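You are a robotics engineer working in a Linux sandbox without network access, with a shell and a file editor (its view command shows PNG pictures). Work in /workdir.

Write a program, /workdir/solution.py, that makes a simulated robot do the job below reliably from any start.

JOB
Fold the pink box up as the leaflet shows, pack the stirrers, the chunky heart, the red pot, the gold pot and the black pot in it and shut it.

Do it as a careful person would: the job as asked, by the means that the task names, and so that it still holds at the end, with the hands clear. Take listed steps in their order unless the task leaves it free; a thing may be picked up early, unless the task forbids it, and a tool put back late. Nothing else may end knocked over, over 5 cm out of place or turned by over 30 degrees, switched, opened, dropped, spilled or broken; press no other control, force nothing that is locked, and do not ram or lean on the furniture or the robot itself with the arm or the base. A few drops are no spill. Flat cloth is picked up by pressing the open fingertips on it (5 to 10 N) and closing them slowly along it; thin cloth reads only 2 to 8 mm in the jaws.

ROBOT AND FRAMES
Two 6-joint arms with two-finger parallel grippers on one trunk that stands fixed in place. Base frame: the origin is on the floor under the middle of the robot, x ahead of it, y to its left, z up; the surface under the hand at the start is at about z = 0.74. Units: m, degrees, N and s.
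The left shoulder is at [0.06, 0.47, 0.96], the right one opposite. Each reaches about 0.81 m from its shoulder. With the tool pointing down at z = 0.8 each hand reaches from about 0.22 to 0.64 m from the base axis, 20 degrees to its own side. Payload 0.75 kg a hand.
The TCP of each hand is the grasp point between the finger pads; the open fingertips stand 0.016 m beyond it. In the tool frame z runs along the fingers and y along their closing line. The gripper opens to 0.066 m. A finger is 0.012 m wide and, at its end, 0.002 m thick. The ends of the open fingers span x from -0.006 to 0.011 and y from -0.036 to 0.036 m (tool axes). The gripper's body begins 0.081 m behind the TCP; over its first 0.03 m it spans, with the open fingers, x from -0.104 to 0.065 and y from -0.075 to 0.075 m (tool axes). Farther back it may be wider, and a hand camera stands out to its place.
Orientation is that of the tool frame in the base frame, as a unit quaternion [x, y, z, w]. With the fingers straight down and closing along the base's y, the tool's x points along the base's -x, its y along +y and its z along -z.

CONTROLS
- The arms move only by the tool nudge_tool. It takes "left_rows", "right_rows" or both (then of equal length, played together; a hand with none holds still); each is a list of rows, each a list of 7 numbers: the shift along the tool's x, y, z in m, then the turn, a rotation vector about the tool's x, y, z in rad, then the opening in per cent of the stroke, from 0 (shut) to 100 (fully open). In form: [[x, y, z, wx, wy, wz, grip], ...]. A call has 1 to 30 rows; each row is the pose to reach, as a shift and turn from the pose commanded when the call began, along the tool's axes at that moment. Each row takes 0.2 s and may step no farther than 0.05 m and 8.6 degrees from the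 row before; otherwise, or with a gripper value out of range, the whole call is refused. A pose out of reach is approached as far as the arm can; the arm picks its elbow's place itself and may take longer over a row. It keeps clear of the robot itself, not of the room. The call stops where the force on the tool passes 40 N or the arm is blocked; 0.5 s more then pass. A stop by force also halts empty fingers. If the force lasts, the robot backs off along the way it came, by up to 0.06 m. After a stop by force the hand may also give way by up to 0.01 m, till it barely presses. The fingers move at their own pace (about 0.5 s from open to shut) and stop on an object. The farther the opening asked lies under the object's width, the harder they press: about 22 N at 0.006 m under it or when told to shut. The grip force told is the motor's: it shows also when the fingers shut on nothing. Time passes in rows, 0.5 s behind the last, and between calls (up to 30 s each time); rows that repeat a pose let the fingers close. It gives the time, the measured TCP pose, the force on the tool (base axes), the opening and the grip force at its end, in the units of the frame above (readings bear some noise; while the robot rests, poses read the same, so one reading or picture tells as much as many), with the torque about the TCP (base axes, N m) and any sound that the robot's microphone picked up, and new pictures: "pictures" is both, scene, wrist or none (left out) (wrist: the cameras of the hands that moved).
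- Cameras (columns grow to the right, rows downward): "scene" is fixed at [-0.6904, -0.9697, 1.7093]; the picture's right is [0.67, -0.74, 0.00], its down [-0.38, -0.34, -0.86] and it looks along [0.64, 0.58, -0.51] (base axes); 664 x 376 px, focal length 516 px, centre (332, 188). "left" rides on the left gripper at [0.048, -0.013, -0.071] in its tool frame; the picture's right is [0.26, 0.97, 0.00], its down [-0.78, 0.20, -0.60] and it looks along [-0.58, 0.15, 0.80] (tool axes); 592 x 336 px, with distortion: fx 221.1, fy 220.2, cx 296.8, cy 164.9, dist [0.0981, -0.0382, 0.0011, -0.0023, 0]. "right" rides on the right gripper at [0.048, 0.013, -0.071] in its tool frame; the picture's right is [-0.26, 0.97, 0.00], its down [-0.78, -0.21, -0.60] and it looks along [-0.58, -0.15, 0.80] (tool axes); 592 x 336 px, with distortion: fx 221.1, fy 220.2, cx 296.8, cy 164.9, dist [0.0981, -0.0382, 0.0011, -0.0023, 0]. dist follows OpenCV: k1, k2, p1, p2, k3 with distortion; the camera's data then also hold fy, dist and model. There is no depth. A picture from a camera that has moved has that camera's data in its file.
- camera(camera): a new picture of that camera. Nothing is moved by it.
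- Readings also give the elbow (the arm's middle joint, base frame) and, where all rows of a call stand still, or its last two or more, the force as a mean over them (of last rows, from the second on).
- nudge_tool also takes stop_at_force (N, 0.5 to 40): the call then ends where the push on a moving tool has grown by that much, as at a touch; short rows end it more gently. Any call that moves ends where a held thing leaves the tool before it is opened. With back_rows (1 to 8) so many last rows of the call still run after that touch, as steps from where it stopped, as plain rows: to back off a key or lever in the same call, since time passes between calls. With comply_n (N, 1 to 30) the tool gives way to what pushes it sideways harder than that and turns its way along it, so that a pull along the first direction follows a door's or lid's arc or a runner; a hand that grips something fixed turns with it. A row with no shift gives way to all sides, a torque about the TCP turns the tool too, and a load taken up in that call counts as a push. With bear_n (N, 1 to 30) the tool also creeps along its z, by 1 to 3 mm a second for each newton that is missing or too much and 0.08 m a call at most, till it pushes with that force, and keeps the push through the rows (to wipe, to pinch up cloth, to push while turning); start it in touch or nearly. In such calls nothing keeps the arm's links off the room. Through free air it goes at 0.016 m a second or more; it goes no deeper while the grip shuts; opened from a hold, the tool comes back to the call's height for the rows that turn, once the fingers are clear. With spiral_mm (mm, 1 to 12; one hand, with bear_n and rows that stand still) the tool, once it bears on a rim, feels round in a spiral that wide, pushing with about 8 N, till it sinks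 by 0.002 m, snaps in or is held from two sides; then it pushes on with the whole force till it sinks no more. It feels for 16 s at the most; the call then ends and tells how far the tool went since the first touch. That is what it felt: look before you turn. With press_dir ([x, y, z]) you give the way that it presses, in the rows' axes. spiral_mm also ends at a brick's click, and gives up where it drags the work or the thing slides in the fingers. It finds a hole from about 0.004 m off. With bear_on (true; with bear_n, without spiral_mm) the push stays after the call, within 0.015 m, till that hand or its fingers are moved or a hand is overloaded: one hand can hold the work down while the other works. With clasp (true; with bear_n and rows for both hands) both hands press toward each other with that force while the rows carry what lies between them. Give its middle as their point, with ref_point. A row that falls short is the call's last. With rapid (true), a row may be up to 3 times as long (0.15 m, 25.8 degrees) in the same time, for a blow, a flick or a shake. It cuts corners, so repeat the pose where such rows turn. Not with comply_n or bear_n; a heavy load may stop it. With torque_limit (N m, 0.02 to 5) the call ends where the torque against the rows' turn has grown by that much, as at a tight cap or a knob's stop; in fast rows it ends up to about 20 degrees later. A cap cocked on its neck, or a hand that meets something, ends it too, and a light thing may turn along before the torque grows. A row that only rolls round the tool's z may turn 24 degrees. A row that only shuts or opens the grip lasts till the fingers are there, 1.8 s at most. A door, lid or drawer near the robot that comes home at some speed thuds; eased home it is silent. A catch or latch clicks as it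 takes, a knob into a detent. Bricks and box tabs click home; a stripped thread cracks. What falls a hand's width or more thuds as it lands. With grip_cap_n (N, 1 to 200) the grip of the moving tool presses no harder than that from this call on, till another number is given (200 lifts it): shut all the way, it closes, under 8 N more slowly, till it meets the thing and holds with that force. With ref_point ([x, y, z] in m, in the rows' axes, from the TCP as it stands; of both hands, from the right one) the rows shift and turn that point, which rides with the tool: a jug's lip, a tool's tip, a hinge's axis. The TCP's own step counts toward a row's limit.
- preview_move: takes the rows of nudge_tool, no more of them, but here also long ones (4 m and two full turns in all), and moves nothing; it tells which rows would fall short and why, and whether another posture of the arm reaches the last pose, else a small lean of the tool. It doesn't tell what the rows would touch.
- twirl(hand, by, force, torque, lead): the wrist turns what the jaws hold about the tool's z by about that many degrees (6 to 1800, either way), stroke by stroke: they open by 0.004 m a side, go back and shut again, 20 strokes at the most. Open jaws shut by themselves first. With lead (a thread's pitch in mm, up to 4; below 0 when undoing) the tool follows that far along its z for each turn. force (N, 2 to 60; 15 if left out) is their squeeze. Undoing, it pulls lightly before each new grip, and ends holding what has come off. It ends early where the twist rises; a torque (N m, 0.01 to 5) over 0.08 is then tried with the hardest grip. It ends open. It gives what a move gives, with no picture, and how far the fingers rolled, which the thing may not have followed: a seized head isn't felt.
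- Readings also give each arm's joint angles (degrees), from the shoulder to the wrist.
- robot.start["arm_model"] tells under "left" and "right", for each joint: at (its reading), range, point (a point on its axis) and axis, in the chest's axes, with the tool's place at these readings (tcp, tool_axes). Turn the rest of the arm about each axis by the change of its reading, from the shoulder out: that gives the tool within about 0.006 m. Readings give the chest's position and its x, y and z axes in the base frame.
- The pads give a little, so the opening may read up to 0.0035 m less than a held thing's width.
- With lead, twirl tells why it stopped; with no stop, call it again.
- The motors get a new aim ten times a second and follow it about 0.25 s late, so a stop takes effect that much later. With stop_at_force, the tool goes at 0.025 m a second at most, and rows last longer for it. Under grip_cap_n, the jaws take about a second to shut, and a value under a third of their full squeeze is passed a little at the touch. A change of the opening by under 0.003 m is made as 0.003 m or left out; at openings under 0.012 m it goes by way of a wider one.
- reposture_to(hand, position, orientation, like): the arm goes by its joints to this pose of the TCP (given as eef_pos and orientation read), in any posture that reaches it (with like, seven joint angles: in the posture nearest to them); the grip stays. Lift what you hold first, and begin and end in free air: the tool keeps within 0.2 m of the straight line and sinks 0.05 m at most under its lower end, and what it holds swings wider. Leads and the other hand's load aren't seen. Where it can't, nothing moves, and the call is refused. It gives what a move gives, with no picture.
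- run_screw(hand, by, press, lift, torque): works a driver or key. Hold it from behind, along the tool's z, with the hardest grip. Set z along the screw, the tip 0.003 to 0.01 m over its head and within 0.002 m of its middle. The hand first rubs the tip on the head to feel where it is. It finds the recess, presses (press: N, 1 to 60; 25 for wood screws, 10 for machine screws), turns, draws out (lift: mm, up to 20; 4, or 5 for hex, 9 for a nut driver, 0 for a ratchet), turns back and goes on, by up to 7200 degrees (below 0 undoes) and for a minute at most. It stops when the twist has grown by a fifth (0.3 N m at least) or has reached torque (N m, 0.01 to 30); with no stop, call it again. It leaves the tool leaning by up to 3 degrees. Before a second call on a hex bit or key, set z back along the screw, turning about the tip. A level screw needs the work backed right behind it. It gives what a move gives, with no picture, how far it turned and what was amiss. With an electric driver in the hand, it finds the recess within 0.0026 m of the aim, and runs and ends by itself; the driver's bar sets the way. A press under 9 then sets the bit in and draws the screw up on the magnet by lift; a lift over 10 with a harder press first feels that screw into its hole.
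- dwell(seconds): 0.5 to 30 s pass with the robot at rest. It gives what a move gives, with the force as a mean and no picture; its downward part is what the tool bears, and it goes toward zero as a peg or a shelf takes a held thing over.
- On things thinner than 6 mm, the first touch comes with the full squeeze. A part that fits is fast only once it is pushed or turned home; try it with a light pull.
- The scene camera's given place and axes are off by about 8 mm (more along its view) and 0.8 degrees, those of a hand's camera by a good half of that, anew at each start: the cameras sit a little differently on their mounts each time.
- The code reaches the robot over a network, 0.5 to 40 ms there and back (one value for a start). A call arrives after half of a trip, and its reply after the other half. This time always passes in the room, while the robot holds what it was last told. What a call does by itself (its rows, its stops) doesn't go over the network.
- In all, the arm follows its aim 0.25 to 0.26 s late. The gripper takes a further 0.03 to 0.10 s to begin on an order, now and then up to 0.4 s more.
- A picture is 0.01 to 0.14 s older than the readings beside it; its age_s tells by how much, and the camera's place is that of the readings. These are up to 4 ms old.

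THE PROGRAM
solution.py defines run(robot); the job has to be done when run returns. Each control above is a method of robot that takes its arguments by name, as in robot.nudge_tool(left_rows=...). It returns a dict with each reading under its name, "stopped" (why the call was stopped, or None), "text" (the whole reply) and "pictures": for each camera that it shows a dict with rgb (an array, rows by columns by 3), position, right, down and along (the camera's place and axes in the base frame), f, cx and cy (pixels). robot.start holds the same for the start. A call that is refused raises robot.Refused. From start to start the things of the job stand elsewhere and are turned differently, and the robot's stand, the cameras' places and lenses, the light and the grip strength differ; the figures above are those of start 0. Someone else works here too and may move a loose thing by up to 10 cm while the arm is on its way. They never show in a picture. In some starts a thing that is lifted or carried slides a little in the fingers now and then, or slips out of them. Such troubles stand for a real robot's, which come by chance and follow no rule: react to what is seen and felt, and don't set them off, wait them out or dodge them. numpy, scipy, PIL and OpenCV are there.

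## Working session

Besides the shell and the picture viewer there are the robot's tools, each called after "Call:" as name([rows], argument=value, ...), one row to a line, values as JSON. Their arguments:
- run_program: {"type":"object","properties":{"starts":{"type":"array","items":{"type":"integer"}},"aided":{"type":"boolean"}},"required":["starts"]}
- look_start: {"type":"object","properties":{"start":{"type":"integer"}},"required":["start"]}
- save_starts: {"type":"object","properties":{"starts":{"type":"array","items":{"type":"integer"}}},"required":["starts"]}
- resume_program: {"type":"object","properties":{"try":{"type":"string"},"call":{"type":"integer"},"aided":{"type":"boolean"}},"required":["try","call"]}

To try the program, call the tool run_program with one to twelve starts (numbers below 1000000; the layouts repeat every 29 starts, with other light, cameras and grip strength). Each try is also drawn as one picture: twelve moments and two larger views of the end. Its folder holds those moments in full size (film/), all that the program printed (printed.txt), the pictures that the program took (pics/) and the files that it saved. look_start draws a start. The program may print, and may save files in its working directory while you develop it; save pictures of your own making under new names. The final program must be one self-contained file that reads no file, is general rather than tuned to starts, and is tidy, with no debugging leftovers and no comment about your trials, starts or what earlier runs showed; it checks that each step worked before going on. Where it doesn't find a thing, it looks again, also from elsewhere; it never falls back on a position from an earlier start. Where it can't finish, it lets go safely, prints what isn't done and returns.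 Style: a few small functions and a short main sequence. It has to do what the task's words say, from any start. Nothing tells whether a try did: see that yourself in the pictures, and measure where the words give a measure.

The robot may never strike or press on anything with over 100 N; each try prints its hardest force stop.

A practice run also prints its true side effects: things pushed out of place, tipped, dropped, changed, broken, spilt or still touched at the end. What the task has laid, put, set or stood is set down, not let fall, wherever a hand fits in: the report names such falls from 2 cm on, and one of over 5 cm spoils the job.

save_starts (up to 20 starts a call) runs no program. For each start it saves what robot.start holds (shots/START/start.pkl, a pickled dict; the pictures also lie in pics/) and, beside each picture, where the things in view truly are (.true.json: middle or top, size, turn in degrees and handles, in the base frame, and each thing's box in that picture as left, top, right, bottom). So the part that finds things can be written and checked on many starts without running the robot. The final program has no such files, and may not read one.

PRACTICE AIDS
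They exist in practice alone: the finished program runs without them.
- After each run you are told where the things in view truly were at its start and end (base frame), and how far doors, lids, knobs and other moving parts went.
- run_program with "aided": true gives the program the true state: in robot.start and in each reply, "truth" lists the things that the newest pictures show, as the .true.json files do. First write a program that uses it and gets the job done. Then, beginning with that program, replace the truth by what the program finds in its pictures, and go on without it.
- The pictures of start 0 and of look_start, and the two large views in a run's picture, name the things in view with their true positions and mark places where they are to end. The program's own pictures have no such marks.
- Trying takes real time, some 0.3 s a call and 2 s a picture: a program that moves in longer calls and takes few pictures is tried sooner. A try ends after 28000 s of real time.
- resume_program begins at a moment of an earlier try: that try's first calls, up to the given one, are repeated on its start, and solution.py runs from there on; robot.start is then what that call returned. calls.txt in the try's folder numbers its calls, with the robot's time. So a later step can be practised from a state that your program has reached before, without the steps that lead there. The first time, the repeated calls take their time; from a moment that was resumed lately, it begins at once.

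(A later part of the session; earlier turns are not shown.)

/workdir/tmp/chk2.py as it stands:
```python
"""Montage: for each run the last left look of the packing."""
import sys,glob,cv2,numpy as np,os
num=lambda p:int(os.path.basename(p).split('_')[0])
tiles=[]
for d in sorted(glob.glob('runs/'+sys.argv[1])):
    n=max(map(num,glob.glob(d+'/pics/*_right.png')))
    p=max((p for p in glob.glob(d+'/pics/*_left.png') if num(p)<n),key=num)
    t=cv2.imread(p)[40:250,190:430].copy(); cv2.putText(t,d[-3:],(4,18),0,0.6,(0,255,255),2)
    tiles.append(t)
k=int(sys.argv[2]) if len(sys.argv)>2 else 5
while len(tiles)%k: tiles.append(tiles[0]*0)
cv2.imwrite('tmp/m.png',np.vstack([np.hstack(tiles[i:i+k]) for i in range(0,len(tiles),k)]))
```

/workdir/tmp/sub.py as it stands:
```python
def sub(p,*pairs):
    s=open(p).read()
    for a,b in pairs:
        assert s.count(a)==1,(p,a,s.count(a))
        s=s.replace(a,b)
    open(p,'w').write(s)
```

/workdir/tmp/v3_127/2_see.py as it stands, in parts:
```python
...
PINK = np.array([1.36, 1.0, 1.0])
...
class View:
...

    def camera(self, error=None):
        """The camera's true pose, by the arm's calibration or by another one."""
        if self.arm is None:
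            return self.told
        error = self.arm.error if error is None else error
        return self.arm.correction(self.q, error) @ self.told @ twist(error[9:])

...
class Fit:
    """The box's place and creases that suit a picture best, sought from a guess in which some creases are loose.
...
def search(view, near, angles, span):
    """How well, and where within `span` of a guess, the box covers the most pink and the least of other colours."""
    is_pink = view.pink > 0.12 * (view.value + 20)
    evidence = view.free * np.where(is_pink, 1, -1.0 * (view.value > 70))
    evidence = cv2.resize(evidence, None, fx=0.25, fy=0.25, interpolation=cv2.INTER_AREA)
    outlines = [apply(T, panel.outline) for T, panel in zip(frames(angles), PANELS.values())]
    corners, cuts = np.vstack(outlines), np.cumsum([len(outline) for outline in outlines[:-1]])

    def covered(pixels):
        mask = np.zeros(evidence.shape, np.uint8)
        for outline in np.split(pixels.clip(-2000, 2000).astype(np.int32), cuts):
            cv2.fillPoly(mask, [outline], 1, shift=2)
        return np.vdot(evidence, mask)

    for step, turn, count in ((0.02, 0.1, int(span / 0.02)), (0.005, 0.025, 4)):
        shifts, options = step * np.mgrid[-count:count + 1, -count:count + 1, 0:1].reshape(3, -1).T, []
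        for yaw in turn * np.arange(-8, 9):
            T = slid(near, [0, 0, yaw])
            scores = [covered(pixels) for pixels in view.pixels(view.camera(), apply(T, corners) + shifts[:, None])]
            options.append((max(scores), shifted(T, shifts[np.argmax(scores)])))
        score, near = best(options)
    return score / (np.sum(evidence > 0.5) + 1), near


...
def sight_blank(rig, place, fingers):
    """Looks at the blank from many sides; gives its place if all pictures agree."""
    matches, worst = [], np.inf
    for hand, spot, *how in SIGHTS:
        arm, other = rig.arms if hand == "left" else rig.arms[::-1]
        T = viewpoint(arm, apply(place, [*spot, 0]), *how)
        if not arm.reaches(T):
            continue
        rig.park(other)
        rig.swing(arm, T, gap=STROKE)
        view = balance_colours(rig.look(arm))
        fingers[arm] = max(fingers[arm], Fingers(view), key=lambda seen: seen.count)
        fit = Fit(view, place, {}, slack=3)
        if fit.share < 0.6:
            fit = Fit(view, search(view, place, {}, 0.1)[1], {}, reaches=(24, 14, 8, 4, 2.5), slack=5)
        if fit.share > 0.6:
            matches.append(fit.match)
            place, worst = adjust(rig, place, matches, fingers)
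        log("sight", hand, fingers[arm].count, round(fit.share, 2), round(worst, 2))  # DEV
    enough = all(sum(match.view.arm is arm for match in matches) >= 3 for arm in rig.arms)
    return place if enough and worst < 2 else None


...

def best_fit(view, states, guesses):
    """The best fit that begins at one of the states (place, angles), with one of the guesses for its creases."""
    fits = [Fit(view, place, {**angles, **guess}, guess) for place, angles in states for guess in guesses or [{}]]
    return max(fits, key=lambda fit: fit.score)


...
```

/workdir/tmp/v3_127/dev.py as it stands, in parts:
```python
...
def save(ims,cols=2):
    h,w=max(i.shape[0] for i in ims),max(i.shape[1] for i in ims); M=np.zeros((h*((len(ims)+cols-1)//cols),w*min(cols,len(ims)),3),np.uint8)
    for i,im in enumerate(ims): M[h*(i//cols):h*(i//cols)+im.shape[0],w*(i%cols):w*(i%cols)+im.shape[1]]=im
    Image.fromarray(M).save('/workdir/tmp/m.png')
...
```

```bash
cd /workdir && cat v3/dev.py v3/devrun.py; cat tmp/flapfit.py; ls runs | tail -40; ls runs/128_start319001 runs/128_start319001/pics | head -80
```

```text
import json,glob,sys,os,time,pickle
from PIL import Image
def load(names):
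    for f in names.split(): exec(compile(open(f'/workdir/v3/{f}.py').read(),f,'exec'),globals())
load('1_arms 2_see 3_fold 4_pack 5_shut')
np.set_printoptions(precision=4,suppress=True,linewidth=200)
log=print
def shots(run): return pickle.load(open(glob.glob(f'/workdir/runs/{run}_start*/shots.pkl')[0],'rb'))
def angles_of(s): return {k:v['now'] for k,v in s['truth'].items() if 'now' in v}
log=print; tru=note=noted=lambda *a,**k:None
class FakeArm:
    def __init__(s,shot):
        tool,s.gap=shot['tools'][shot['hand']=='right']; s.mount=inv(tool)@shot['cam']; s.error=np.zeros(15); s.q=None; s.balance=shot.get("balance",np.ones(3))
def view_of(s):
    v=View(s['pic'],None if s['hand']=='scene' else FakeArm(s)); v.camera=lambda: s['cam']; return v
def draw(v,T,angles,fit=None,k=1.5):
    Ts=frames(angles); o,p,al,ac=visible_edges(Ts,T[:3,3],1/v.pic['f']); P=placed(Ts[o],p); ok=v.shows(T,P)
    im=cv2.resize(v.pic['rgb'],None,fx=k,fy=k,interpolation=cv2.INTER_CUBIC)
    for a in v.pixels(T,P[ok]): cv2.circle(im,tuple(((a+.5)*k-.5).round().astype(int)),1,(0,0,255),-1)
    if fit:
        for a,c in zip(fit.match.found,fit.close): cv2.circle(im,tuple(((a+.5)*k-.5).round().astype(int)),1,(0,255,0) if c else (255,255,0),-1)
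    return im[::-1,::-1] if v.arm else im
def save(ims,cols=2):
    h,w=max(i.shape[0] for i in ims),max(i.shape[1] for i in ims); M=np.zeros((h*((len(ims)+cols-1)//cols),w*min(cols,len(ims)),3),np.uint8)
    for i,im in enumerate(ims): M[h*(i//cols):h*(i//cols)+im.shape[0],w*(i%cols):w*(i%cols)+im.shape[1]]=im
    Image.fromarray(M).save('/workdir/tmp/m.png')
def truth(s):
    allt={}
    for c in ['scene','left','right']:
        for t in json.load(open(f'/workdir/shots/{s}/pics/000_{c}.true.json'))['things']: allt[t['name']]=t
    return allt
def truebox(s):
    t=truth(s); b=t['pink box']
    a=np.array(t['pink box right side']['centre'])-np.array(t['pink box left side']['centre']) if 'pink box left side' in t and 'pink box right side' in t else None
    return flat(*b['centre'][:2],np.arctan2(a[1],a[0]) if a is not None else np.radians(b['yaw']))
def start(s): return pickle.load(open(f'/workdir/shots/{s}/start.pkl','rb'))
def planar(T): return np.array([T[0, 3], T[1, 3], np.arctan2(T[1, 0], T[0, 0]) % (2 * np.pi)])
def err(A,B): return ((planar(A)-planar(B))*[1e3,1e3,57.3]).round().astype(int)
def balls(hand,T,gap=0.0):
    b=[(0.004,s*(gap/2+0.002+0.2*d),0.016-d,0.005+0.22*d) for s in(-1,1) for d in np.arange(0,0.09,0.015)]
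    b+=[(0,y,-0.1,0.022) for y in np.linspace(-0.055,0.055,6)]+[(x,y,-0.1,0.024) for x in(-0.04,-0.08) for y in (-0.012,0.012)]+[(0.05,0,-0.085,0.025)]
    b+=[(0,0,z,0.035) for z in(-0.13,-0.16,-0.2)]
    b=np.array(b); P=np.c_[apply(T,b[:,:3]),b[:,3]]
    q=ik(hand,T)
    if q is None: return None
    e=SHOULDER[hand]+rz(SIGN[hand]*q[0])@ry(q[1]+UPPER_LEAN)[:,2]*UPPER; w=T[:3,3]-HAND*T[:3,2]
    return np.r_[P,[[*(w+(e-w)*t),0.035] for t in np.linspace(0,1,10)]]
def clear(TL,TR,gl=0.0,gr=0.0):
    a,b=balls('left',TL,gl),balls('right',TR,gr)
    if a is None or b is None: return np.nan
    return round(1e3*(np.linalg.norm(a[:,None,:3]-b[None,:,:3],axis=2)-a[:,None,3]-b[None,:,3]).min())
def Q(hand,T):
    q=ik(hand,T); return None if q is None else np.degrees(q).round()
def hist(run): return pickle.load(open(glob.glob(f'/workdir/runs/{run}_start*/hist.pkl')[0],'rb'))
def state(run,name):
    sys.modules['<run_path>']=sys.modules['__main__']
    return pickle.load(open(glob.glob(f'/workdir/runs/{run}_start*/state_{name}.pkl')[0],'rb'))
def trace(run,name,a,b,hand,names=(),off=0):
    n,rig,box,_=state(run,name); arm=rig.arms[hand=='right']
    for k,c,r in hist(run):
        if a<=k<=b and hand+'_orientation' in r:
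            arm.note(r); t={x['name'].replace('pink box ',''):x for x in r.get('truth') or []}; B=t.get('pink box')
            print(k,c[:5],(arm.tip(box.place,off*arm.gap/2)*1e3).round(1),round(arm.gap*1e3,1),arm.squeeze,arm.force,B and (round(B['centre'][0]*1e3),round(B['centre'][1]*1e3),B['yaw'],B['tilt']),[round(t[x]['now']) for x in names if x in t])
def hist(run):
    run=str(run); return pickle.load(open(glob.glob(f'/workdir/runs/{run.replace("s","_start") if "s" in run else run+"_start*"}/hist.pkl')[0],'rb'))
def rdir(run): return glob.glob(f'/workdir/runs/{run.replace("s","_start") if "s" in run else run+"_start*"}')[0]
def shots(run): return pickle.load(open(rdir(run)+'/shots.pkl','rb'))
def state(run,name):
    sys.modules['<run_path>']=sys.modules['__main__']
    return pickle.load(open(rdir(run)+f'/state_{name}.pkl','rb'))

# ---------------------------------------------------------------- DEV
import os, traceback, time, pickle
LOGF = []
def log(*a):
    LOGF.append(" ".join(str(x) for x in a))
np.set_printoptions(precision=4, suppress=True, linewidth=200)
TRUTH = {}
class Proxy:
    def __init__(s, robot, n=0):
        s.robot, s.n, s.start, s.Refused, s.last, s.hist, s.short = robot, n, robot.start, robot.Refused, robot.start, [], 0
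    def __getattr__(s, name):
        def f(**kw):
            s.n += 1
            r = s.last = getattr(s.robot, name)(**kw)
            TRUTH.update({x["name"].replace("pink box ", ""): x for x in r.get("truth") or []})
            if r.get("stopped"): log("STOP", s.n, r["stopped"][:90])
            if "out of reach" in r["text"]:
                s.short += 1; log("SHORT", s.n, [l[:150] for l in r["text"].split("\n") if "out of reach" in l])
            if r.get("heard"): log("HEARD", s.n, r["heard"])
            s.hist.append((s.n, name, {k: v for k, v in r.items() if k != "pictures"}))
            return r
        return f
def short(n): return "".join(w[0] for w in n.split()).upper()
LAST = {}
def changes():
    out = []
    for k, x in sorted(TRUTH.items()):
        if "now" in x and abs(x["now"] - LAST.get(k, 0)) > 2.5:
            LAST[k] = x["now"]; out.append(f"{short(k)}={x['now']:.0f}")
    return " ".join(out)
def planar(T): return np.array([T[0, 3], T[1, 3], np.arctan2(T[1, 0], T[0, 0]) % (2 * np.pi)])
def tru(rig, tag="", minor=False):
    b = TRUTH.get("pink box")
    log(f"[{rig.robot.n}]", tag, changes(), f"t{b['tilt']}" if b and b["tilt"] else "")
def tiplog(rig, tag, front):
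    if 'lid flap' not in TRUTH: return
    b, l, f = [TRUTH[k]['now'] for k in ('back wall', 'lid', 'lid flap')]
    log(f"      {tag} finger {rig.left.tip(front)} BW {b:.1f} L {l:.1f} LF {f:.1f} edge {np.round(on_lid(b, l, 0, flap=f), 4)} tip {np.round(on_lid(b, l, 0.0436, flap=f), 4)}")
MIDS = {"pink box": (0, 0), "right side": (122.2, 0), "left side": (-122.2, 0), "front wall": (0, -112), "back wall": (0, 112), "lid": (0, 219), "inner wall": (0, -169), "wall top": (0, -141),
        "right front ear": (122.9, -113), "left front ear": (-122.9, -113), "right back ear": (122.9, 113), "left back ear": (-122.9, 113)}
def true_box(rig):
    t = {x["name"].replace("pink box ", ""): x for x in rig.robot.last.get("truth") or []}
    b = t.get("pink box") or TRUTH.get("pink box")
    if b is None: return None
    ks = [k for k in MIDS if k in t and abs(t[k]["centre"][2] - 0.7412) < 0.002]
    if len(ks) < 3 or "lid" not in ks: return flat(*b["centre"][:2], np.radians(b["yaw"]))
    A = np.array([MIDS[k] for k in ks]) / 1e3; B = np.array([t[k]["centre"][:2] for k in ks])
    a, bb = (A - A.mean(0)) @ [1, 1j], (B - B.mean(0)) @ [1, 1j]
    yaw = np.angle((bb * a.conj()).sum())
    return flat(*(B.mean(0) - rz(yaw)[:2, :2] @ A.mean(0)), yaw)
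SHOTS, SWINGS = [], []
def keep(rig, v, tag, **more):
    SHOTS.append(dict(tag=tag, n=rig.robot.n, pic=v.pic, cam=v.camera(), truth=dict(TRUTH), box=true_box(rig), tools=[(a.tool(), a.gap) for a in rig.arms], hand=v.arm.hand if v.arm else "scene", **more))
def note(box, view, fit, guesses):
    rig = box.rig
    keep(rig, view, "box", place=box.place, angles=dict(box.angles), guesses=guesses)
    T = true_box(rig)
    e = "" if T is None else ((planar(fit.place) - planar(T)) * [1e3, 1e3, 57.3]).round().astype(int)
    bad = " ".join(f"{short(k)}:{a:.0f}/{TRUTH[k]['now']:.0f}" if k in TRUTH else f"{short(k)}:{a:.0f}" for k, a in fit.angles.items() if guesses and k in guesses[0] or k in TRUTH and abs(a - TRUTH[k]["now"]) > 6)
    changes()
    log(f"[{rig.robot.n}] #{len(SHOTS) - 1}{view.arm.hand[0] if view.arm else 's'} {fit.share:.2f}", (planar(fit.place) * [1e3, 1e3, 57.3]).round().astype(int), e, bad)
def noted(rig, view, thing, seen):
    keep(rig, view, "thing " + thing.name)
    out = []
    for t, (sc, T) in seen.items():
        x = TRUTH.get(t.name)
        if t is thing or sc > 0.66 and x and np.linalg.norm(T[:2, 3] - x["centre"][:2]) > 0.02:
            e = "" if x is None else (((T[:2, 3] - x["centre"][:2]) * 1e3).round().astype(int), x["tilt"])
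            out.append(f"{t.name[:4]} {sc:.2f} {(T[:2, 3] * 1e3).round().astype(int)} {e}".replace("array", ""))
    log(f"[{rig.robot.n}] #{len(SHOTS) - 1}", *out)
def snapshot(rig, box, name):
    robot, rig.robot = rig.robot, None
    pickle.dump((robot.n, rig, box, TRUTH), open(f"state_{name}.pkl", "wb"))
    rig.robot = robot
    log("== SNAP", name, robot.n)
def run(robot):
    import sys, types
    mod = sys.modules.setdefault(Arm.__module__, types.ModuleType(Arm.__module__))
    for k, v in list(globals().items()):
        if isinstance(v, type): setattr(mod, k, v)
    t0 = time.time()
    robot = Proxy(robot)
    try:
        names = [s.__name__ for s in STEPS]
        if RESUME:
            robot.n, rig, box, t = pickle.load(open(RESUME, "rb"))
            TRUTH.update(t); changes()
            rig.robot = robot
            for a in rig.arms: a.note(robot.start)
            rig.regain(rig.arms)
            first = names.index(RESUME.split("state_")[1][:-4])
        else:
            rig, first = Rig(robot), 0
            box = Box(rig, calibrate(rig))
        for step in STEPS[first:]:
            snapshot(rig, box, step.__name__)
            if step.__name__ == UNTIL: break
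            carry_out(step, rig, box)
        print("ended")
    except Exception:
        log(traceback.format_exc()[-900:]); print(traceback.format_exc()[-70:])
    log("real", round(time.time() - t0), "cpu", round(time.process_time()))
    open("log.txt", "w").write("\n".join(LOGF) + "\n")
    pickle.dump(SWINGS, open("swings.pkl", "wb")); pickle.dump(robot.hist, open("hist.pkl", "wb")); pickle.dump(SHOTS, open("shots.pkl", "wb"))
def st(rig, frame, tag):
    l, r = rig.arms
    if "wall top" not in TRUTH: return
    T = {k: TRUTH[k]["now"] for k in ("front wall", "wall top", "inner wall", "left side", "right side")}
    log(f"[{rig.robot.n}]", tag, " ".join(f"{short(k)}{v:.0f}" for k, v in T.items()), "t", TRUTH["pink box"]["tilt"], "L", (l.tip(frame) * 1e3).round(), round(l.gap * 1e3, 1), l.squeeze, "R", (r.tip(frame) * 1e3).round(1), r.force[2])

def end(rig, box): pass
STEPS.append(end)

def sl(rig, frame):
    r = rig.right
    T = {k: TRUTH[k]["now"] for k in ("back wall", "lid", "lid flap") if k in TRUTH}
    log(f"[{rig.robot.n}]", " ".join(f"{short(k)}{v:.0f}" for k, v in T.items()), "t", TRUTH["pink box"]["tilt"], "R", (r.tip(frame, -STROKE / 2) * 1e3).round(), r.force.round())
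exec(open('/workdir/v3/dev.py').read())
S=shots('125s206'); ims=[]
for i in (3,5):
    s=S[i]; prev=S[i-1]; v=view_of(s); fs=[]
    for g in lid_states((88, 83, 92), (90, 74, 89), (87, 79, 95), (88, 82, 60), (88, 88, 88)):
        f=Fit(v,prev['place'],{**prev['angles'],**g},g); fs.append(f)
        print(i,list(g.values()), round(f.share,2), round(f.score), [round(f.angles[k]) for k in g])
    f=max(fs,key=lambda f:f.score)
    ims.append(draw(v,inv(f.frame)@v.camera(),f.angles,None,k=1.5))
save(ims,1)
119_start207
120_start206
121_start202
122_start202
123_start206
124_start206
125_start206
126_start208
126_start209
126_start210
126_start211
126_start212
126_start213
126_start214
126_start215
126_start216
126_start217
126_start218
126_start219
127_start220
127_start221
127_start222
127_start223
127_start224
127_start225
127_start226
127_start227
127_start228
127_start229
127_start230
127_start231
128_start290000
128_start319001
128_start348002
128_start377003
128_start406004
128_start435005
128_start464006
128_start493007
128_start522008
runs/128_start319001:
calls.txt
film
film.png
pics
printed.txt
solution.py

runs/128_start319001/pics:
000_left.json
000_left.png
000_right.json
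000_right.png
000_scene.json
000_scene.png
006_right.json
006_right.png
008_right.json
008_right.png
011_right.json
011_right.png
013_right.json
013_right.png
016_right.json
016_right.png
021_left.json
021_left.png
024_left.json
024_left.png
026_left.json
026_left.png
029_left.json
029_left.png
031_left.json
031_left.png
035_right.json
035_right.png
038_right.json
038_right.png
040_right.json
040_right.png
060_right.json
060_right.png
063_right.json
063_right.png
065_right.json
065_right.png
068_right.json
068_right.png
070_right.json
070_right.png
073_right.json
073_right.png
075_right.json
075_right.png
078_right.json
078_right.png
080_right.json
080_right.png
082_right.json
082_right.png
085_right.json
085_right.png
087_right.json
087_right.png
095_right.json
095_right.png
098_right.json
098_right.png
100_right.json
100_right.png
102_right.json
102_right.png
105_right.json
105_right.png
107_right.json
107_right.png
```

```bash
cd /workdir && python3 tmp/chk2.py '128_*' 4 && echo ok
```

```text
ok
```

View /workdir/tmp/m.png

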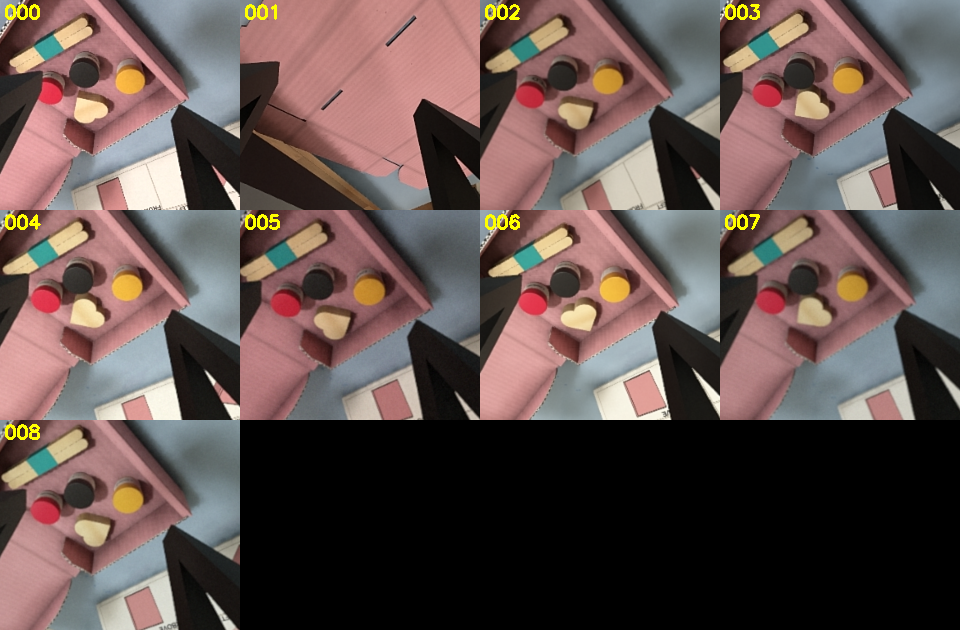

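```bash
cd /workdir && cat > tmp/ov1.py <<'E'
exec(open('/workdir/v3/dev.py').read())
d='/workdir/runs/128_start319001/pics/'
ims=[np.array(Image.open(d+f'{n:03d}_right.png').convert('RGB')) for n in (0,6,8,13,35,38,60,63)]
save(ims,2)
E
python3 tmp/ov1.py; cat v3/1_arms.py
```

```text
"""Folds the pink box, packs five things in it and shuts it.

Both arms are first calibrated on the flat blank. From then on a model of the box is fitted to the hand cameras'
pictures before and after each step, and a step that has not worked is done again.

The box's frame lies on the table under the middle of its base, with X toward its right side and Y toward its lid.
"""
from contextlib import suppress

import cv2
import numpy as np
from scipy import ndimage
from scipy.spatial import cKDTree
from scipy.spatial.transform import Rotation

TABLE = 0.74
X, Y, Z = np.eye(3)


class Trouble(Exception):
    """A step cannot be carried out."""


# ---------------------------------------------------------------------------------------------------------- geometry

def unit(v):
    return np.asarray(v, float) / np.linalg.norm(v)


def rotmat(v):
    return cv2.Rodrigues(np.asarray(v, float))[0]


def rotvec(R):
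    return Rotation.from_matrix(R).as_rotvec()


def rx(angle):
    return rotmat(angle * X)


def ry(angle):
    return rotmat(angle * Y)


def rz(angle):
    return rotmat(angle * Z)


def pose(R=np.eye(3), p=(0, 0, 0)):
    T = np.eye(4)
    T[:3, :3], T[:3, 3] = R, p
    return T


def inv(T):
    return pose(T[:3, :3].T, -T[:3, :3].T @ T[:3, 3])


def apply(T, pts):
    return np.asarray(pts, float) @ T[:3, :3].T + T[:3, 3]


def twist(x):
    return pose(rotmat(x[:3]), x[3:6])


def shifted(T, shift):
    return pose(T[:3, :3], T[:3, 3] + shift)


def raised(T, height):
    return shifted(T, height * Z)


def flat(x, y, yaw):
    """A place on the table."""
    return pose(rz(yaw), [x, y, TABLE])


def laid_flat(T):
    return flat(T[0, 3], T[1, 3], np.arctan2(T[1, 0], T[0, 0]))


def slid(T, x):
    """The place after a shift and a turn in its own plane."""
    return T @ pose(rz(x[2]), [x[0], x[1], 0])


def blend(A, B, t):
    return pose(A[:3, :3] @ rotmat(t * rotvec(A[:3, :3].T @ B[:3, :3])), A[:3, 3] + t * (B[:3, 3] - A[:3, 3]))


def apart(A, B):
    """The distance and the angle between two poses."""
    return np.linalg.norm(A[:3, 3] - B[:3, 3]), np.linalg.norm(rotvec(A[:3, :3].T @ B[:3, :3]))


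def subdivide(ways, step, turn):
    """Marks (leg, fraction) that cut lists of poses into steps of at most the given length and turn."""
    marks = []
    for i, legs in enumerate(zip(*[zip(way, way[1:]) for way in ways])):
        count = int(max(max(d / step, a / turn) for d, a in (apart(*leg) for leg in legs))) + 1
        marks += [(i, (k + 1) / count) for k in range(count)]
    return marks


def along_lines(lines, spacing):
    """Points spread over line segments, with the segments' directions."""
    pts, directions = [], []
    for a, b in lines:
        count = int(np.linalg.norm(b - a) / spacing) - 1
        pts += [a + (b - a) * (i + 1) / (count + 1) for i in range(count)]
        directions += [unit(b - a)] * count
    return np.array(pts), np.array(directions)


def solve(residuals, spread, scale, start, rounds=5):
    """Robust least squares with a normal prior of the given spread around zero."""
    x = np.array(start, float)
    for _ in range(rounds):
        r = residuals(x)
        J = np.column_stack([(residuals(x + 1e-3 * step) - r) * 1e3 for step in np.diag(spread)])
        z = x / spread
        for _ in range(6):
            w = 0.25 / (scale**2 + (r + J @ (z - x / spread))**2)
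            z = np.linalg.solve(J.T @ (w[:, None] * J) + np.eye(len(x)), J.T @ (w * (J @ (x / spread) - r)))
        settled, x = np.abs(z - x / spread).max() < 0.02, z * spread
        if settled:
            break
    return x


# -------------------------------------------------------------------------------------------------------- kinematics

SIGN = {"left": -1.0, "right": 1.0}
SHOULDER = {hand: np.array([0.06, -0.47 * sign, 0.96]) for hand, sign in SIGN.items()}
UPPER, UPPER_LEAN, FORE, HAND = np.hypot(0.0594, 0.3), np.arctan2(0.0594, 0.3), 0.3, 0.2
TOOL_AXES = np.array([[0, 0, 1.0], [0, 1, 0], [-1, 0, 0]])
LIMITS = np.radians([[-175, 175], [-104, 70], [2, 178], [-168, 168], [-105, 126], [-168, 168]])
COMPLIANCE = np.array([0.007, 0.0038, 0.0044, 0.025, 0.027, 0.05])
FRICTION = np.radians([0.27, 0.53, 0.46, 0.15, 0.15, 0.3])
STROKE = 0.066
TIP = np.array([0.004, 0.0, 0.016])


def fk(hand, q):
    s = SIGN[hand]
    R = rz(s * q[0])
    elbow = SHOULDER[hand] + R @ ry(q[1] + UPPER_LEAN)[:, 2] * UPPER
    R = R @ ry(q[1] + q[2] - np.pi / 2)
    wrist = elbow + R[:, 0] * FORE
    R = R @ rx(s * q[3]) @ ry(q[4]) @ rx(s * q[5])
    return pose(R @ TOOL_AXES, wrist + R[:, 0] * HAND)


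def ik(hand, T):
    """The joint angles for a pose of the tool, or None where it is too far away."""
    s, wrist = SIGN[hand], T[:3, 3] - HAND * T[:3, 2] - SHOULDER[hand]
    d = np.linalg.norm(wrist)
    if d > UPPER + FORE - 1e-4:
        return None
    yaw, line = np.arctan2(wrist[1], wrist[0]), np.arctan2(np.hypot(wrist[0], wrist[1]), wrist[2])
    upper = line - np.arccos((UPPER**2 + d * d - FORE**2) / (2 * UPPER * d)) - UPPER_LEAN
    fore = line + np.arccos((FORE**2 + d * d - UPPER**2) / (2 * FORE * d))
    M = (rz(yaw) @ ry(fore - np.pi / 2)).T @ T[:3, :3] @ TOOL_AXES.T
    roll, pitch, spin = np.arctan2(M[1, 0], -M[2, 0]), np.arccos(np.clip(M[0, 0], -1, 1)), np.arctan2(M[0, 1], M[0, 2])
    return np.array([s * yaw, upper, fore - upper, s * roll, pitch, s * spin])


def levers(q):
    """How far the upper arm, the forearm and the hand stand out from the vertical."""
    fore = np.sin(q[1] + q[2])
    return np.sin(q[1] + UPPER_LEAN), fore, fore * np.cos(q[4]) + np.cos(q[1] + q[2]) * np.sin(q[4]) * np.cos(q[3])


def droop(q):
    """How far the soft joints hang below their command."""
    upper, fore, hand = levers(q)
    wrist = fore * np.cos(q[3]) * np.cos(q[4]) + np.cos(q[1] + q[2]) * np.sin(q[4])
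    return np.radians([0, 0.78 * upper + 0.62 * fore + 0.18 * hand, 0.69 * fore,
                       -0.7 * fore * np.sin(q[4]) * np.sin(q[3]), 0.33 * wrist, 0])


def give(hand, q, force):
    """How far the command has to lead the joints for the fingertips to push with a force."""
    if not force.any():
        return 0.0
    tip = apply(fk(hand, q), TIP)
    return COMPLIANCE * [(apply(fk(hand, q + 1e-6 * e), TIP) - tip) @ force * 1e6 for e in np.eye(6)]


def true_joints(q, error):
    """Where the joints truly stand at a reading, given their offsets and the sag of the links."""
    upper, fore, hand = levers(q)
    return q + error[:6] + [0, error[6] * (0.5 * upper + 0.5 * fore - 0.8), error[7] * (fore - 0.9), 0, error[8] * hand, 0]


def camera_pose(pic):
    u, _, vt = np.linalg.svd(np.column_stack([pic["right"], pic["down"], pic["along"]]))
    return pose(u @ vt, pic["position"])


# -------------------------------------------------------------------------------------------------------- hand poses

def down(yaw, pitch=0.0, roll=0.0):
    """The hand pointing down and facing the azimuth `yaw`; `pitch` tilts its fingers that way."""
    return rz(np.radians(yaw)) @ ry(-np.radians(pitch)) @ rx(np.radians(roll)) @ np.diag([-1.0, 1, -1])


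def slant(toward, degrees):
    """Down, leaning so that the tip goes toward a level direction."""
    a = np.radians(degrees)
    return np.sin(a) * unit([toward[0], toward[1], 0]) - np.cos(a) * Z


def hand_at(frame, tip, pointing, closing, offset=0.0):
    """The tool's pose that puts a fingertip, `offset` along the closing line from the middle, on a point of a frame."""
    z = unit(pointing)
    y = unit(closing - z * np.dot(closing, z))
    R = np.column_stack([np.cross(y, z), y, z])
    return frame @ pose(R, np.asarray(tip, float) - R @ (TIP + offset * Y))


PARK = {"left": pose(down(-45), [0.3, 0.27, 0.98]), "right": pose(down(45), [0.3, -0.3, 1.0])}


# -------------------------------------------------------------------------------------------------------------- arms

class Arm:
    """One arm: its calibration, its last reading, the true pose that it aims at and the command that was sent for it.

    `error` holds six joint offsets, three sags and the six errors of the camera's mount; `balance` its colour gains."""

    def __init__(self, hand, start):
        self.hand, self.error, self.balance = hand, np.zeros(15), np.ones(3)
        self.grip, self.push = STROKE, np.zeros(3)
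        self.note(start)
        self.reset()
        self.mount = inv(self.read) @ camera_pose(start["pictures"][hand])

    def note(self, reply):
        turn = Rotation.from_quat(reply[f"{self.hand}_orientation"]).as_matrix()
        self.read = pose(turn, reply[f"{self.hand}_eef_pos"])
        self.q = np.radians(np.delete(reply[f"{self.hand}_joint angles"], 2))
        self.gap, self.squeeze = reply[f"{self.hand}_finger_gap"], reply[f"{self.hand}_gripper_force"]
        self.force = np.array(reply[f"{self.hand}_contact_force"])

    def reset(self):
        """Takes the last reading for the aim and for a guess at the command."""
        self.aim, self.aim_q, self.lead = self.tool(), self.q, np.zeros(6)
        self.command, self.in_step = self.read, False

    def correction(self, q, error):
        return fk(self.hand, true_joints(q, error)) @ inv(fk(self.hand, q))

    def tool(self):
        return self.correction(self.q, self.error) @ self.read

    def tip(self, frame, offset=0.0):
        return apply(inv(frame) @ self.tool(), TIP + offset * Y)

    def motors(self, T):
        """The readings at which the tool truly has a pose, or None."""
        q = ik(self.hand, T)
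        return q if q is None else 2 * q - self.error[:6] - true_joints(q - self.error[:6], self.error)

    def reaches(self, T, margin=0.04, elbow=0.3):
        q = self.motors(T)
        if q is None:
            return False
        return bool(np.all((q > LIMITS[:, 0] + margin) & (q < LIMITS[:, 1] - margin)) and q[2] > elbow and q[4] > 0.12)

    def at_ease(self, T):
        return self.reaches(T, elbow=0.52)

    def within_reach(self, T):
        """The pose, drawn back toward the shoulder till the arm reaches it with ease."""
        for _ in range(40):
            if self.at_ease(T):
                break
            T = shifted(T, 0.01 * unit((SHOULDER[self.hand] - T[:3, 3]) * [1, 1, 0]))
        return T

    def must_reach(self, path):
        if not all(self.reaches(T, 0.0) for T in path):
            raise Trouble(f"the {self.hand} arm does not reach {path[-1][:3, 3].round(3)}")

    def way_to(self, T):
        """Poses on the way to a pose, with the wrist rolling the way that its stop allows."""
        self.must_reach([T])
        roll = SIGN[self.hand] * (self.motors(T)[5] - self.aim_q[5])
        return [blend(self.aim @ pose(rz(roll)), T, t) @ pose(rz(roll * (t - 1))) for t in np.linspace(0, 1, 9)[1:]]

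    def commands(self, path, push):
        """The commands for a path of true poses, leading each joint by its friction and its load."""
        commands, before = [], self.push
        self.push = before if push is None else np.array(push, float)
        for i, T in enumerate(path):
            q = self.motors(T)
            self.lead = np.clip(self.lead + (q - self.aim_q) / np.radians(0.15), -1, 1)
            self.aim, self.aim_q = T, q
            force = before + (self.push - before) * (i + 1) / len(path)
            commands.append(fk(self.hand, q + self.lead * FRICTION - droop(q) + give(self.hand, q, force)))
        return commands

    def rows(self, plan):
        """The rows of one call for a list of (command, opening)."""
        steps = [(inv(self.command) @ T, np.clip(100 * gap / STROKE, 0, 100)) for T, gap in plan]
        self.command, self.grip = plan[-1]
        return [np.r_[step[:3, 3], rotvec(step[:3, :3]), opening].tolist() for step, opening in steps]


class Rig:
    """The robot with both arms."""

    def __init__(self, robot):
        self.robot, self.clicks, self.stopped = robot, 0, ""
        self.left, self.right = self.arms = [Arm(hand, robot.start) for hand in SIGN]
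        self.regain(self.arms)

    def call(self, name, **args):
        reply = getattr(self.robot, name)(**args)
        self.clicks += str(reply.get("heard")).count("click")
        for arm in self.arms:
            if f"{arm.hand}_eef_pos" in reply:
                arm.note(reply)
        return reply

    def look(self, arm):
        return View(self.call("camera", camera=arm.hand)["pictures"][arm.hand], arm)

    def hold(self, arm):
        """Commands the joints to stay where they are, which makes the command known; in a tight spot that is refused."""
        arm.reset()
        T = fk(arm.hand, arm.q - droop(arm.q))
        with suppress(self.robot.Refused):
            self.call("reposture_to", hand=arm.hand, position=T[:3, 3].tolist(),
                      orientation=Rotation.from_matrix(T[:3, :3]).as_quat().tolist(),
                      like=np.degrees(np.insert(arm.q, 2, 0)).tolist())
            arm.command, arm.in_step = T, True

    def regain(self, halted, others=()):
        """Sets the commands anew after a stop. The halted hands cease to push, the others push again."""
        for arm in self.arms:
            if arm in halted or arm in others:
                self.hold(arm)
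        for arm in halted:
            arm.push = np.zeros(3)
        for arm in others:
            if arm.push.any():
                self.press(arm, arm.push)

    def wait(self, seconds):
        stopped = self.call("dwell", seconds=seconds)["stopped"]
        if stopped:
            self.regain([arm for arm in self.arms if arm.hand in stopped], self.arms)

    def send(self, plans, **options):
        """Plays equally long lists of (command, opening), one for each arm; tells whether they ran to their end."""
        ways = {arm: [arm.command] + [T for T, _ in plan] for arm, plan in plans.items()}
        marks = subdivide(ways.values(), 0.048, 0.145)
        self.stopped = ""
        for first in range(0, len(marks), 30):
            rows = {f"{arm.hand}_rows": arm.rows([(blend(ways[arm][i], plan[i][0], t), plan[i][1])
                                                  for i, t in marks[first:first + 30]]) for arm, plan in plans.items()}
            reply = self.call("nudge_tool", **rows, **options)
            if reply["stopped"] or "out of reach" in reply["text"]:
                self.regain(plans, self.arms if reply["stopped"] else ())
                self.stopped = reply["stopped"] or ""
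                return False
        return True

    def move(self, paths, gaps=None, pushes=None, speed=0.03, **options):
        """Leads arms through equally long lists of true poses, at most `speed` metres a row.

        An arm's opening is one value or one for each pose; its push grows evenly to the given force."""
        ways = {arm: [arm.aim, *path] for arm, path in paths.items()}
        marks = subdivide(ways.values(), min(speed, 0.034), min(0.115, 8 * speed))
        paths, plans = {arm: [blend(way[i], way[i + 1], t) for i, t in marks] for arm, way in ways.items()}, {}
        for arm, path in paths.items():
            arm.must_reach(path)
        for arm, path in paths.items():
            gap = (gaps or {}).get(arm, arm.grip)
            openings = [arm.grip, *gap] if np.ndim(gap) else [gap] * len(ways[arm])
            openings = np.interp([i + t for i, t in marks], range(len(openings)), openings)
            plans[arm] = list(zip(arm.commands(path, (pushes or {}).get(arm)), openings))
        return self.send(plans, **options)

    def go(self, arm, *poses, gap=None, push=None, **options):
        return self.move({arm: poses}, None if gap is None else {arm: gap}, {arm: push}, **options)

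    def insist(self, arm, *poses, rows=1, **options):
        """Goes through poses, or stays at one for some rows, also if card that slides in the fingers ends the call."""
        for _ in range(5):
            self.go(arm, *poses * rows, **options)
            if "left the tool" not in self.stopped:
                return

    def swing(self, arm, T, **options):
        """Goes to a pose in free air; if the hand ends beside it, the command is set anew and it goes once more."""
        for _ in range(2):
            if not arm.in_step:
                self.hold(arm)
            self.go(arm, *arm.way_to(T), **options)
            SWINGS.append((self.robot.n, arm.hand, *apart(arm.tool(), T)))  # DEV
            if apart(arm.tool(), T)[0] < 0.006:
                return
            log("OFF", self.robot.n, arm.hand, (arm.tool() - T)[:3, 3])  # DEV
            arm.in_step = False

    def press(self, arm, force):
        self.go(arm, arm.aim, arm.aim, push=force)

    def park(self, arm):
        """Takes a hand up and aside."""
        if apart(arm.aim, PARK[arm.hand])[0] > 0.05:
            if arm.aim[2, 3] < TABLE + 0.12:
                self.go(arm, arm.within_reach(raised(arm.aim, TABLE + 0.13 - arm.aim[2, 3])), push=0 * Z)
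            self.swing(arm, PARK[arm.hand])
```

View /workdir/tmp/m.png

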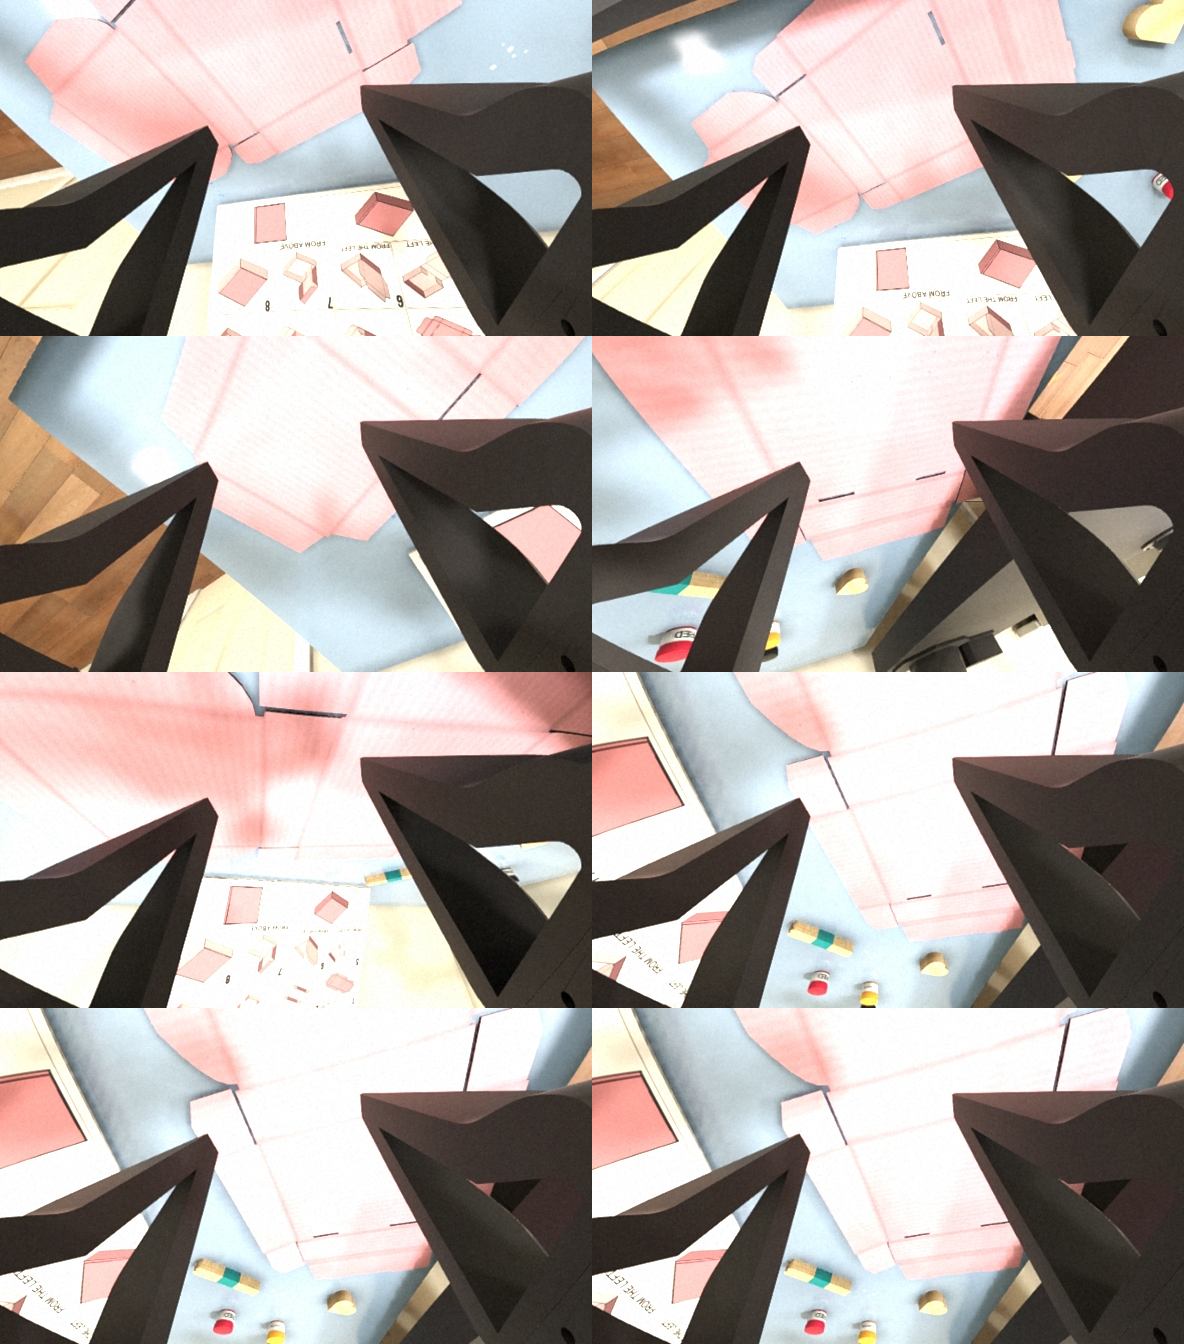

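Call:
save_starts(starts=[319001,1000,1001,1002,1003,1004,1005,1006,1007,1008,1009,1010,1011,1012,1013,1014,1015,1016,1017,1018])

```text
shots/319001: start.pkl, pics/000_scene.true.json, pics/000_right.true.json, pics/000_left.true.json
shots/1000: start.pkl, pics/000_scene.true.json, pics/000_right.true.json, pics/000_left.true.json
shots/1001: start.pkl, pics/000_scene.true.json, pics/000_right.true.json, pics/000_left.true.json
shots/1002: start.pkl, pics/000_scene.true.json, pics/000_right.true.json, pics/000_left.true.json
shots/1003: start.pkl, pics/000_scene.true.json, pics/000_right.true.json, pics/000_left.true.json
shots/1004: start.pkl, pics/000_scene.true.json, pics/000_right.true.json, pics/000_left.true.json
shots/1005: start.pkl, pics/000_scene.true.json, pics/000_right.true.json, pics/000_left.true.json
shots/1006: start.pkl, pics/000_scene.true.json, pics/000_right.true.json, pics/000_left.true.json
shots/1007: start.pkl, pics/000_scene.true.json, pics/000_right.true.json, pics/000_left.true.json
shots/1008: start.pkl, pics/000_scene.true.json, pics/000_right.true.json, pics/000_left.true.json
shots/1009: start.pkl, pics/000_scene.true.json, pics/000_right.true.json, pics/000_left.true.json
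shots/1010: start.pkl, pics/000_scene.true.json, pics/000_right.true.json, pics/000_left.true.json
shots/1011: start.pkl, pics/000_scene.true.json, pics/000_right.true.json, pics/000_left.true.json
shots/1012: start.pkl, pics/000_scene.true.json, pics/000_right.true.json, pics/000_left.true.json
shots/1013: start.pkl, pics/000_scene.true.json, pics/000_right.true.json, pics/000_left.true.json
shots/1014: start.pkl, pics/000_scene.true.json, pics/000_right.true.json, pics/000_left.true.json
shots/1015: start.pkl, pics/000_scene.true.json, pics/000_right.true.json, pics/000_left.true.json
shots/1016: start.pkl, pics/000_scene.true.json, pics/000_right.true.json, pics/000_left.true.json
shots/1017: start.pkl, pics/000_scene.true.json, pics/000_right.true.json, pics/000_left.true.json
shots/1018: start.pkl, pics/000_scene.true.json, pics/000_right.true.json, pics/000_left.true.json
```

```bash
cd /workdir; ls shots | wc -l; df -h /workdir | tail -1; nproc
```

```text
60
/dev/vda        252G   19G   63G  24% /
2
```

```bash
cd /workdir && cat > tmp/expo.py <<'E'
import sys,glob,os,numpy as np
from PIL import Image
rows=[]
for d in glob.glob('/workdir/shots/*')+glob.glob('/workdir/runs/*'):
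    s=os.path.basename(d).split('start')[-1]
    if not os.path.exists(d+'/pics/000_right.png'): continue
    if any(r[0]==s for r in rows): continue
    r=[s]
    for c in ('right','left','scene'):
        im=np.array(Image.open(d+f'/pics/000_{c}.png').convert('RGB')).astype(float)
        R,G,B=np.moveaxis(im,2,0)
        blue=(B-R>12)&(B>60)&(G>R)
        r.append(np.median(B[blue]) if blue.sum()>500 else 0); r.append((G>248).mean())
    rows.append(r)
print(len(rows))
for k,n in ((1,'right'),(3,'left'),(5,'scene')):
    v=np.array([r[k] for r in rows]); print(n,np.percentile(v[v>0],[0,5,25,50,75,95,100]))
    print('  hi',[(r[0],int(r[k]),round(r[k+1],2)) for r in sorted(rows,key=lambda r:-r[k])[:10]])
    print('  lo',[(r[0],int(r[k])) for r in sorted([r for r in rows if r[k]],key=lambda r:r[k])[:6]])
E
python3 tmp/expo.py; cat runs/128_start319001/pics/038_right.json
```

```text
245
right [112.   131.   142.75 153.   168.   192.   238.  ]
  hi [('319001', 238, np.float64(0.18)), ('225', 229, np.float64(0.09)), ('222', 210, np.float64(0.01)), ('34', 205, np.float64(0.06)), ('201', 203, np.float64(0.02)), ('406004', 200, np.float64(0.02)), ('178', 200, np.float64(0.01)), ('26', 198, np.float64(0.0)), ('170', 198, np.float64(0.05)), ('43', 198, np.float64(0.01))]
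  lo [('169', 112), ('102', 118), ('22', 120), ('226', 120), ('175', 121), ('194', 121)]
left [104. 129. 140. 149. 164. 179. 195.]
  hi [('136', 195, np.float64(0.0)), ('201', 193, np.float64(0.01)), ('97', 193, np.float64(0.0)), ('188', 193, np.float64(0.02)), ('132', 186, np.float64(0.02)), ('170', 184, np.float64(0.0)), ('96', 183, np.float64(0.0)), ('197', 181, np.float64(0.0)), ('168', 180, np.float64(0.0)), ('150', 180, np.float64(0.0))]
  lo [('1016', 104), ('142', 114), ('29', 121), ('174', 121), ('163', 124), ('162', 125)]
scene [105. 125. 140. 150. 160. 178. 192.]
  hi [('123', 192, np.float64(0.02)), ('73', 191, np.float64(0.02)), ('522008', 190, np.float64(0.02)), ('63', 189, np.float64(0.03)), ('61', 186, np.float64(0.01)), ('184', 183, np.float64(0.0)), ('214', 182, np.float64(0.04)), ('464006', 182, np.float64(0.0)), ('207', 180, np.float64(0.01)), ('150', 180, np.float64(0.01))]
  lo [('152', 105), ('159', 114), ('226', 116), ('161', 117), ('156', 117), ('290000', 120)]
{"position": [0.4209, -0.2711, 0.9479], "right": [-0.9993, -0.0375, 0.0038], "down": [-0.0271, 0.7834, 0.6209], "along": [-0.0262, 0.6204, -0.7838], "f": 221.1, "cx": 296.8, "cy": 164.9, "fy": 220.2, "dist": [0.0981, -0.0382, 0.0011, -0.0023, 0], "model": "radial", "age_s": 0.1}
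```

```bash
cd /workdir && cat tmp/sub.py && cat > tmp/ed1.py <<'E'
import sys; sys.path.insert(0,'/workdir/tmp')
from sub import sub
sub('/workdir/v3/2_see.py',
('''    def camera(self, error=None):
''','''    def readings(self):
        """The picture as it is and, if much of it is burnt to white, with the white taken for card."""
        bleached = copy(self)
        bleached.pink = self.pink + self.white * self.burnt * (255 * float(PINK[0] - 1) - self.pink)
        return [self, bleached] if self.white.mean() > 0.05 else [self]

    def camera(self, error=None):
'''),
('''    fits = [Fit(view, place, {**angles, **guess}, guess) for place, angles in states for guess in guesses or [{}]]
''','''    fits = [Fit(reading, place, {**angles, **guess}, guess, **options)
            for reading in view.readings() for place, angles in states for guess in guesses or [{}]]
'''),
('def best_fit(view, states, guesses):','def best_fit(view, states, guesses=(), **options):'),
('''        fit = Fit(view, place, {}, slack=3)
''','''        fit = best_fit(view, [(place, {})], slack=3)
'''),
('''            fit = Fit(view, search(view, place, {}, 0.1)[1], {}, reaches=(24, 14, 8, 4, 2.5), slack=5)
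''','''            fit = best_fit(view, [(search(view, place, {}, 0.1)[1], {})], reaches=(24, 14, 8, 4, 2.5), slack=5)
'''),
('''    evidence = view.free * np.where(is_pink, 1, -1.0 * (view.value > 70))
''','''    evidence = view.free * np.where(is_pink, 1, (view.white - 1) * (view.value > 70))
'''))
sub('/workdir/v3/1_arms.py',('from contextlib import suppress\n','from contextlib import suppress\nfrom copy import copy\n'))
E
python3 tmp/ed1.py && sed -i 's/hand=v.arm.hand if v.arm else "scene", \*\*more/hand=v.arm.hand if v.arm else "scene", balance=v.arm.balance if v.arm else None, **more/' v3/devrun.py && ./b3.sh - && echo built
```

```text
def sub(p,*pairs):
    s=open(p).read()
    for a,b in pairs:
        assert s.count(a)==1,(p,a,s.count(a))
        s=s.replace(a,b)
    open(p,'w').write(s)
built
```

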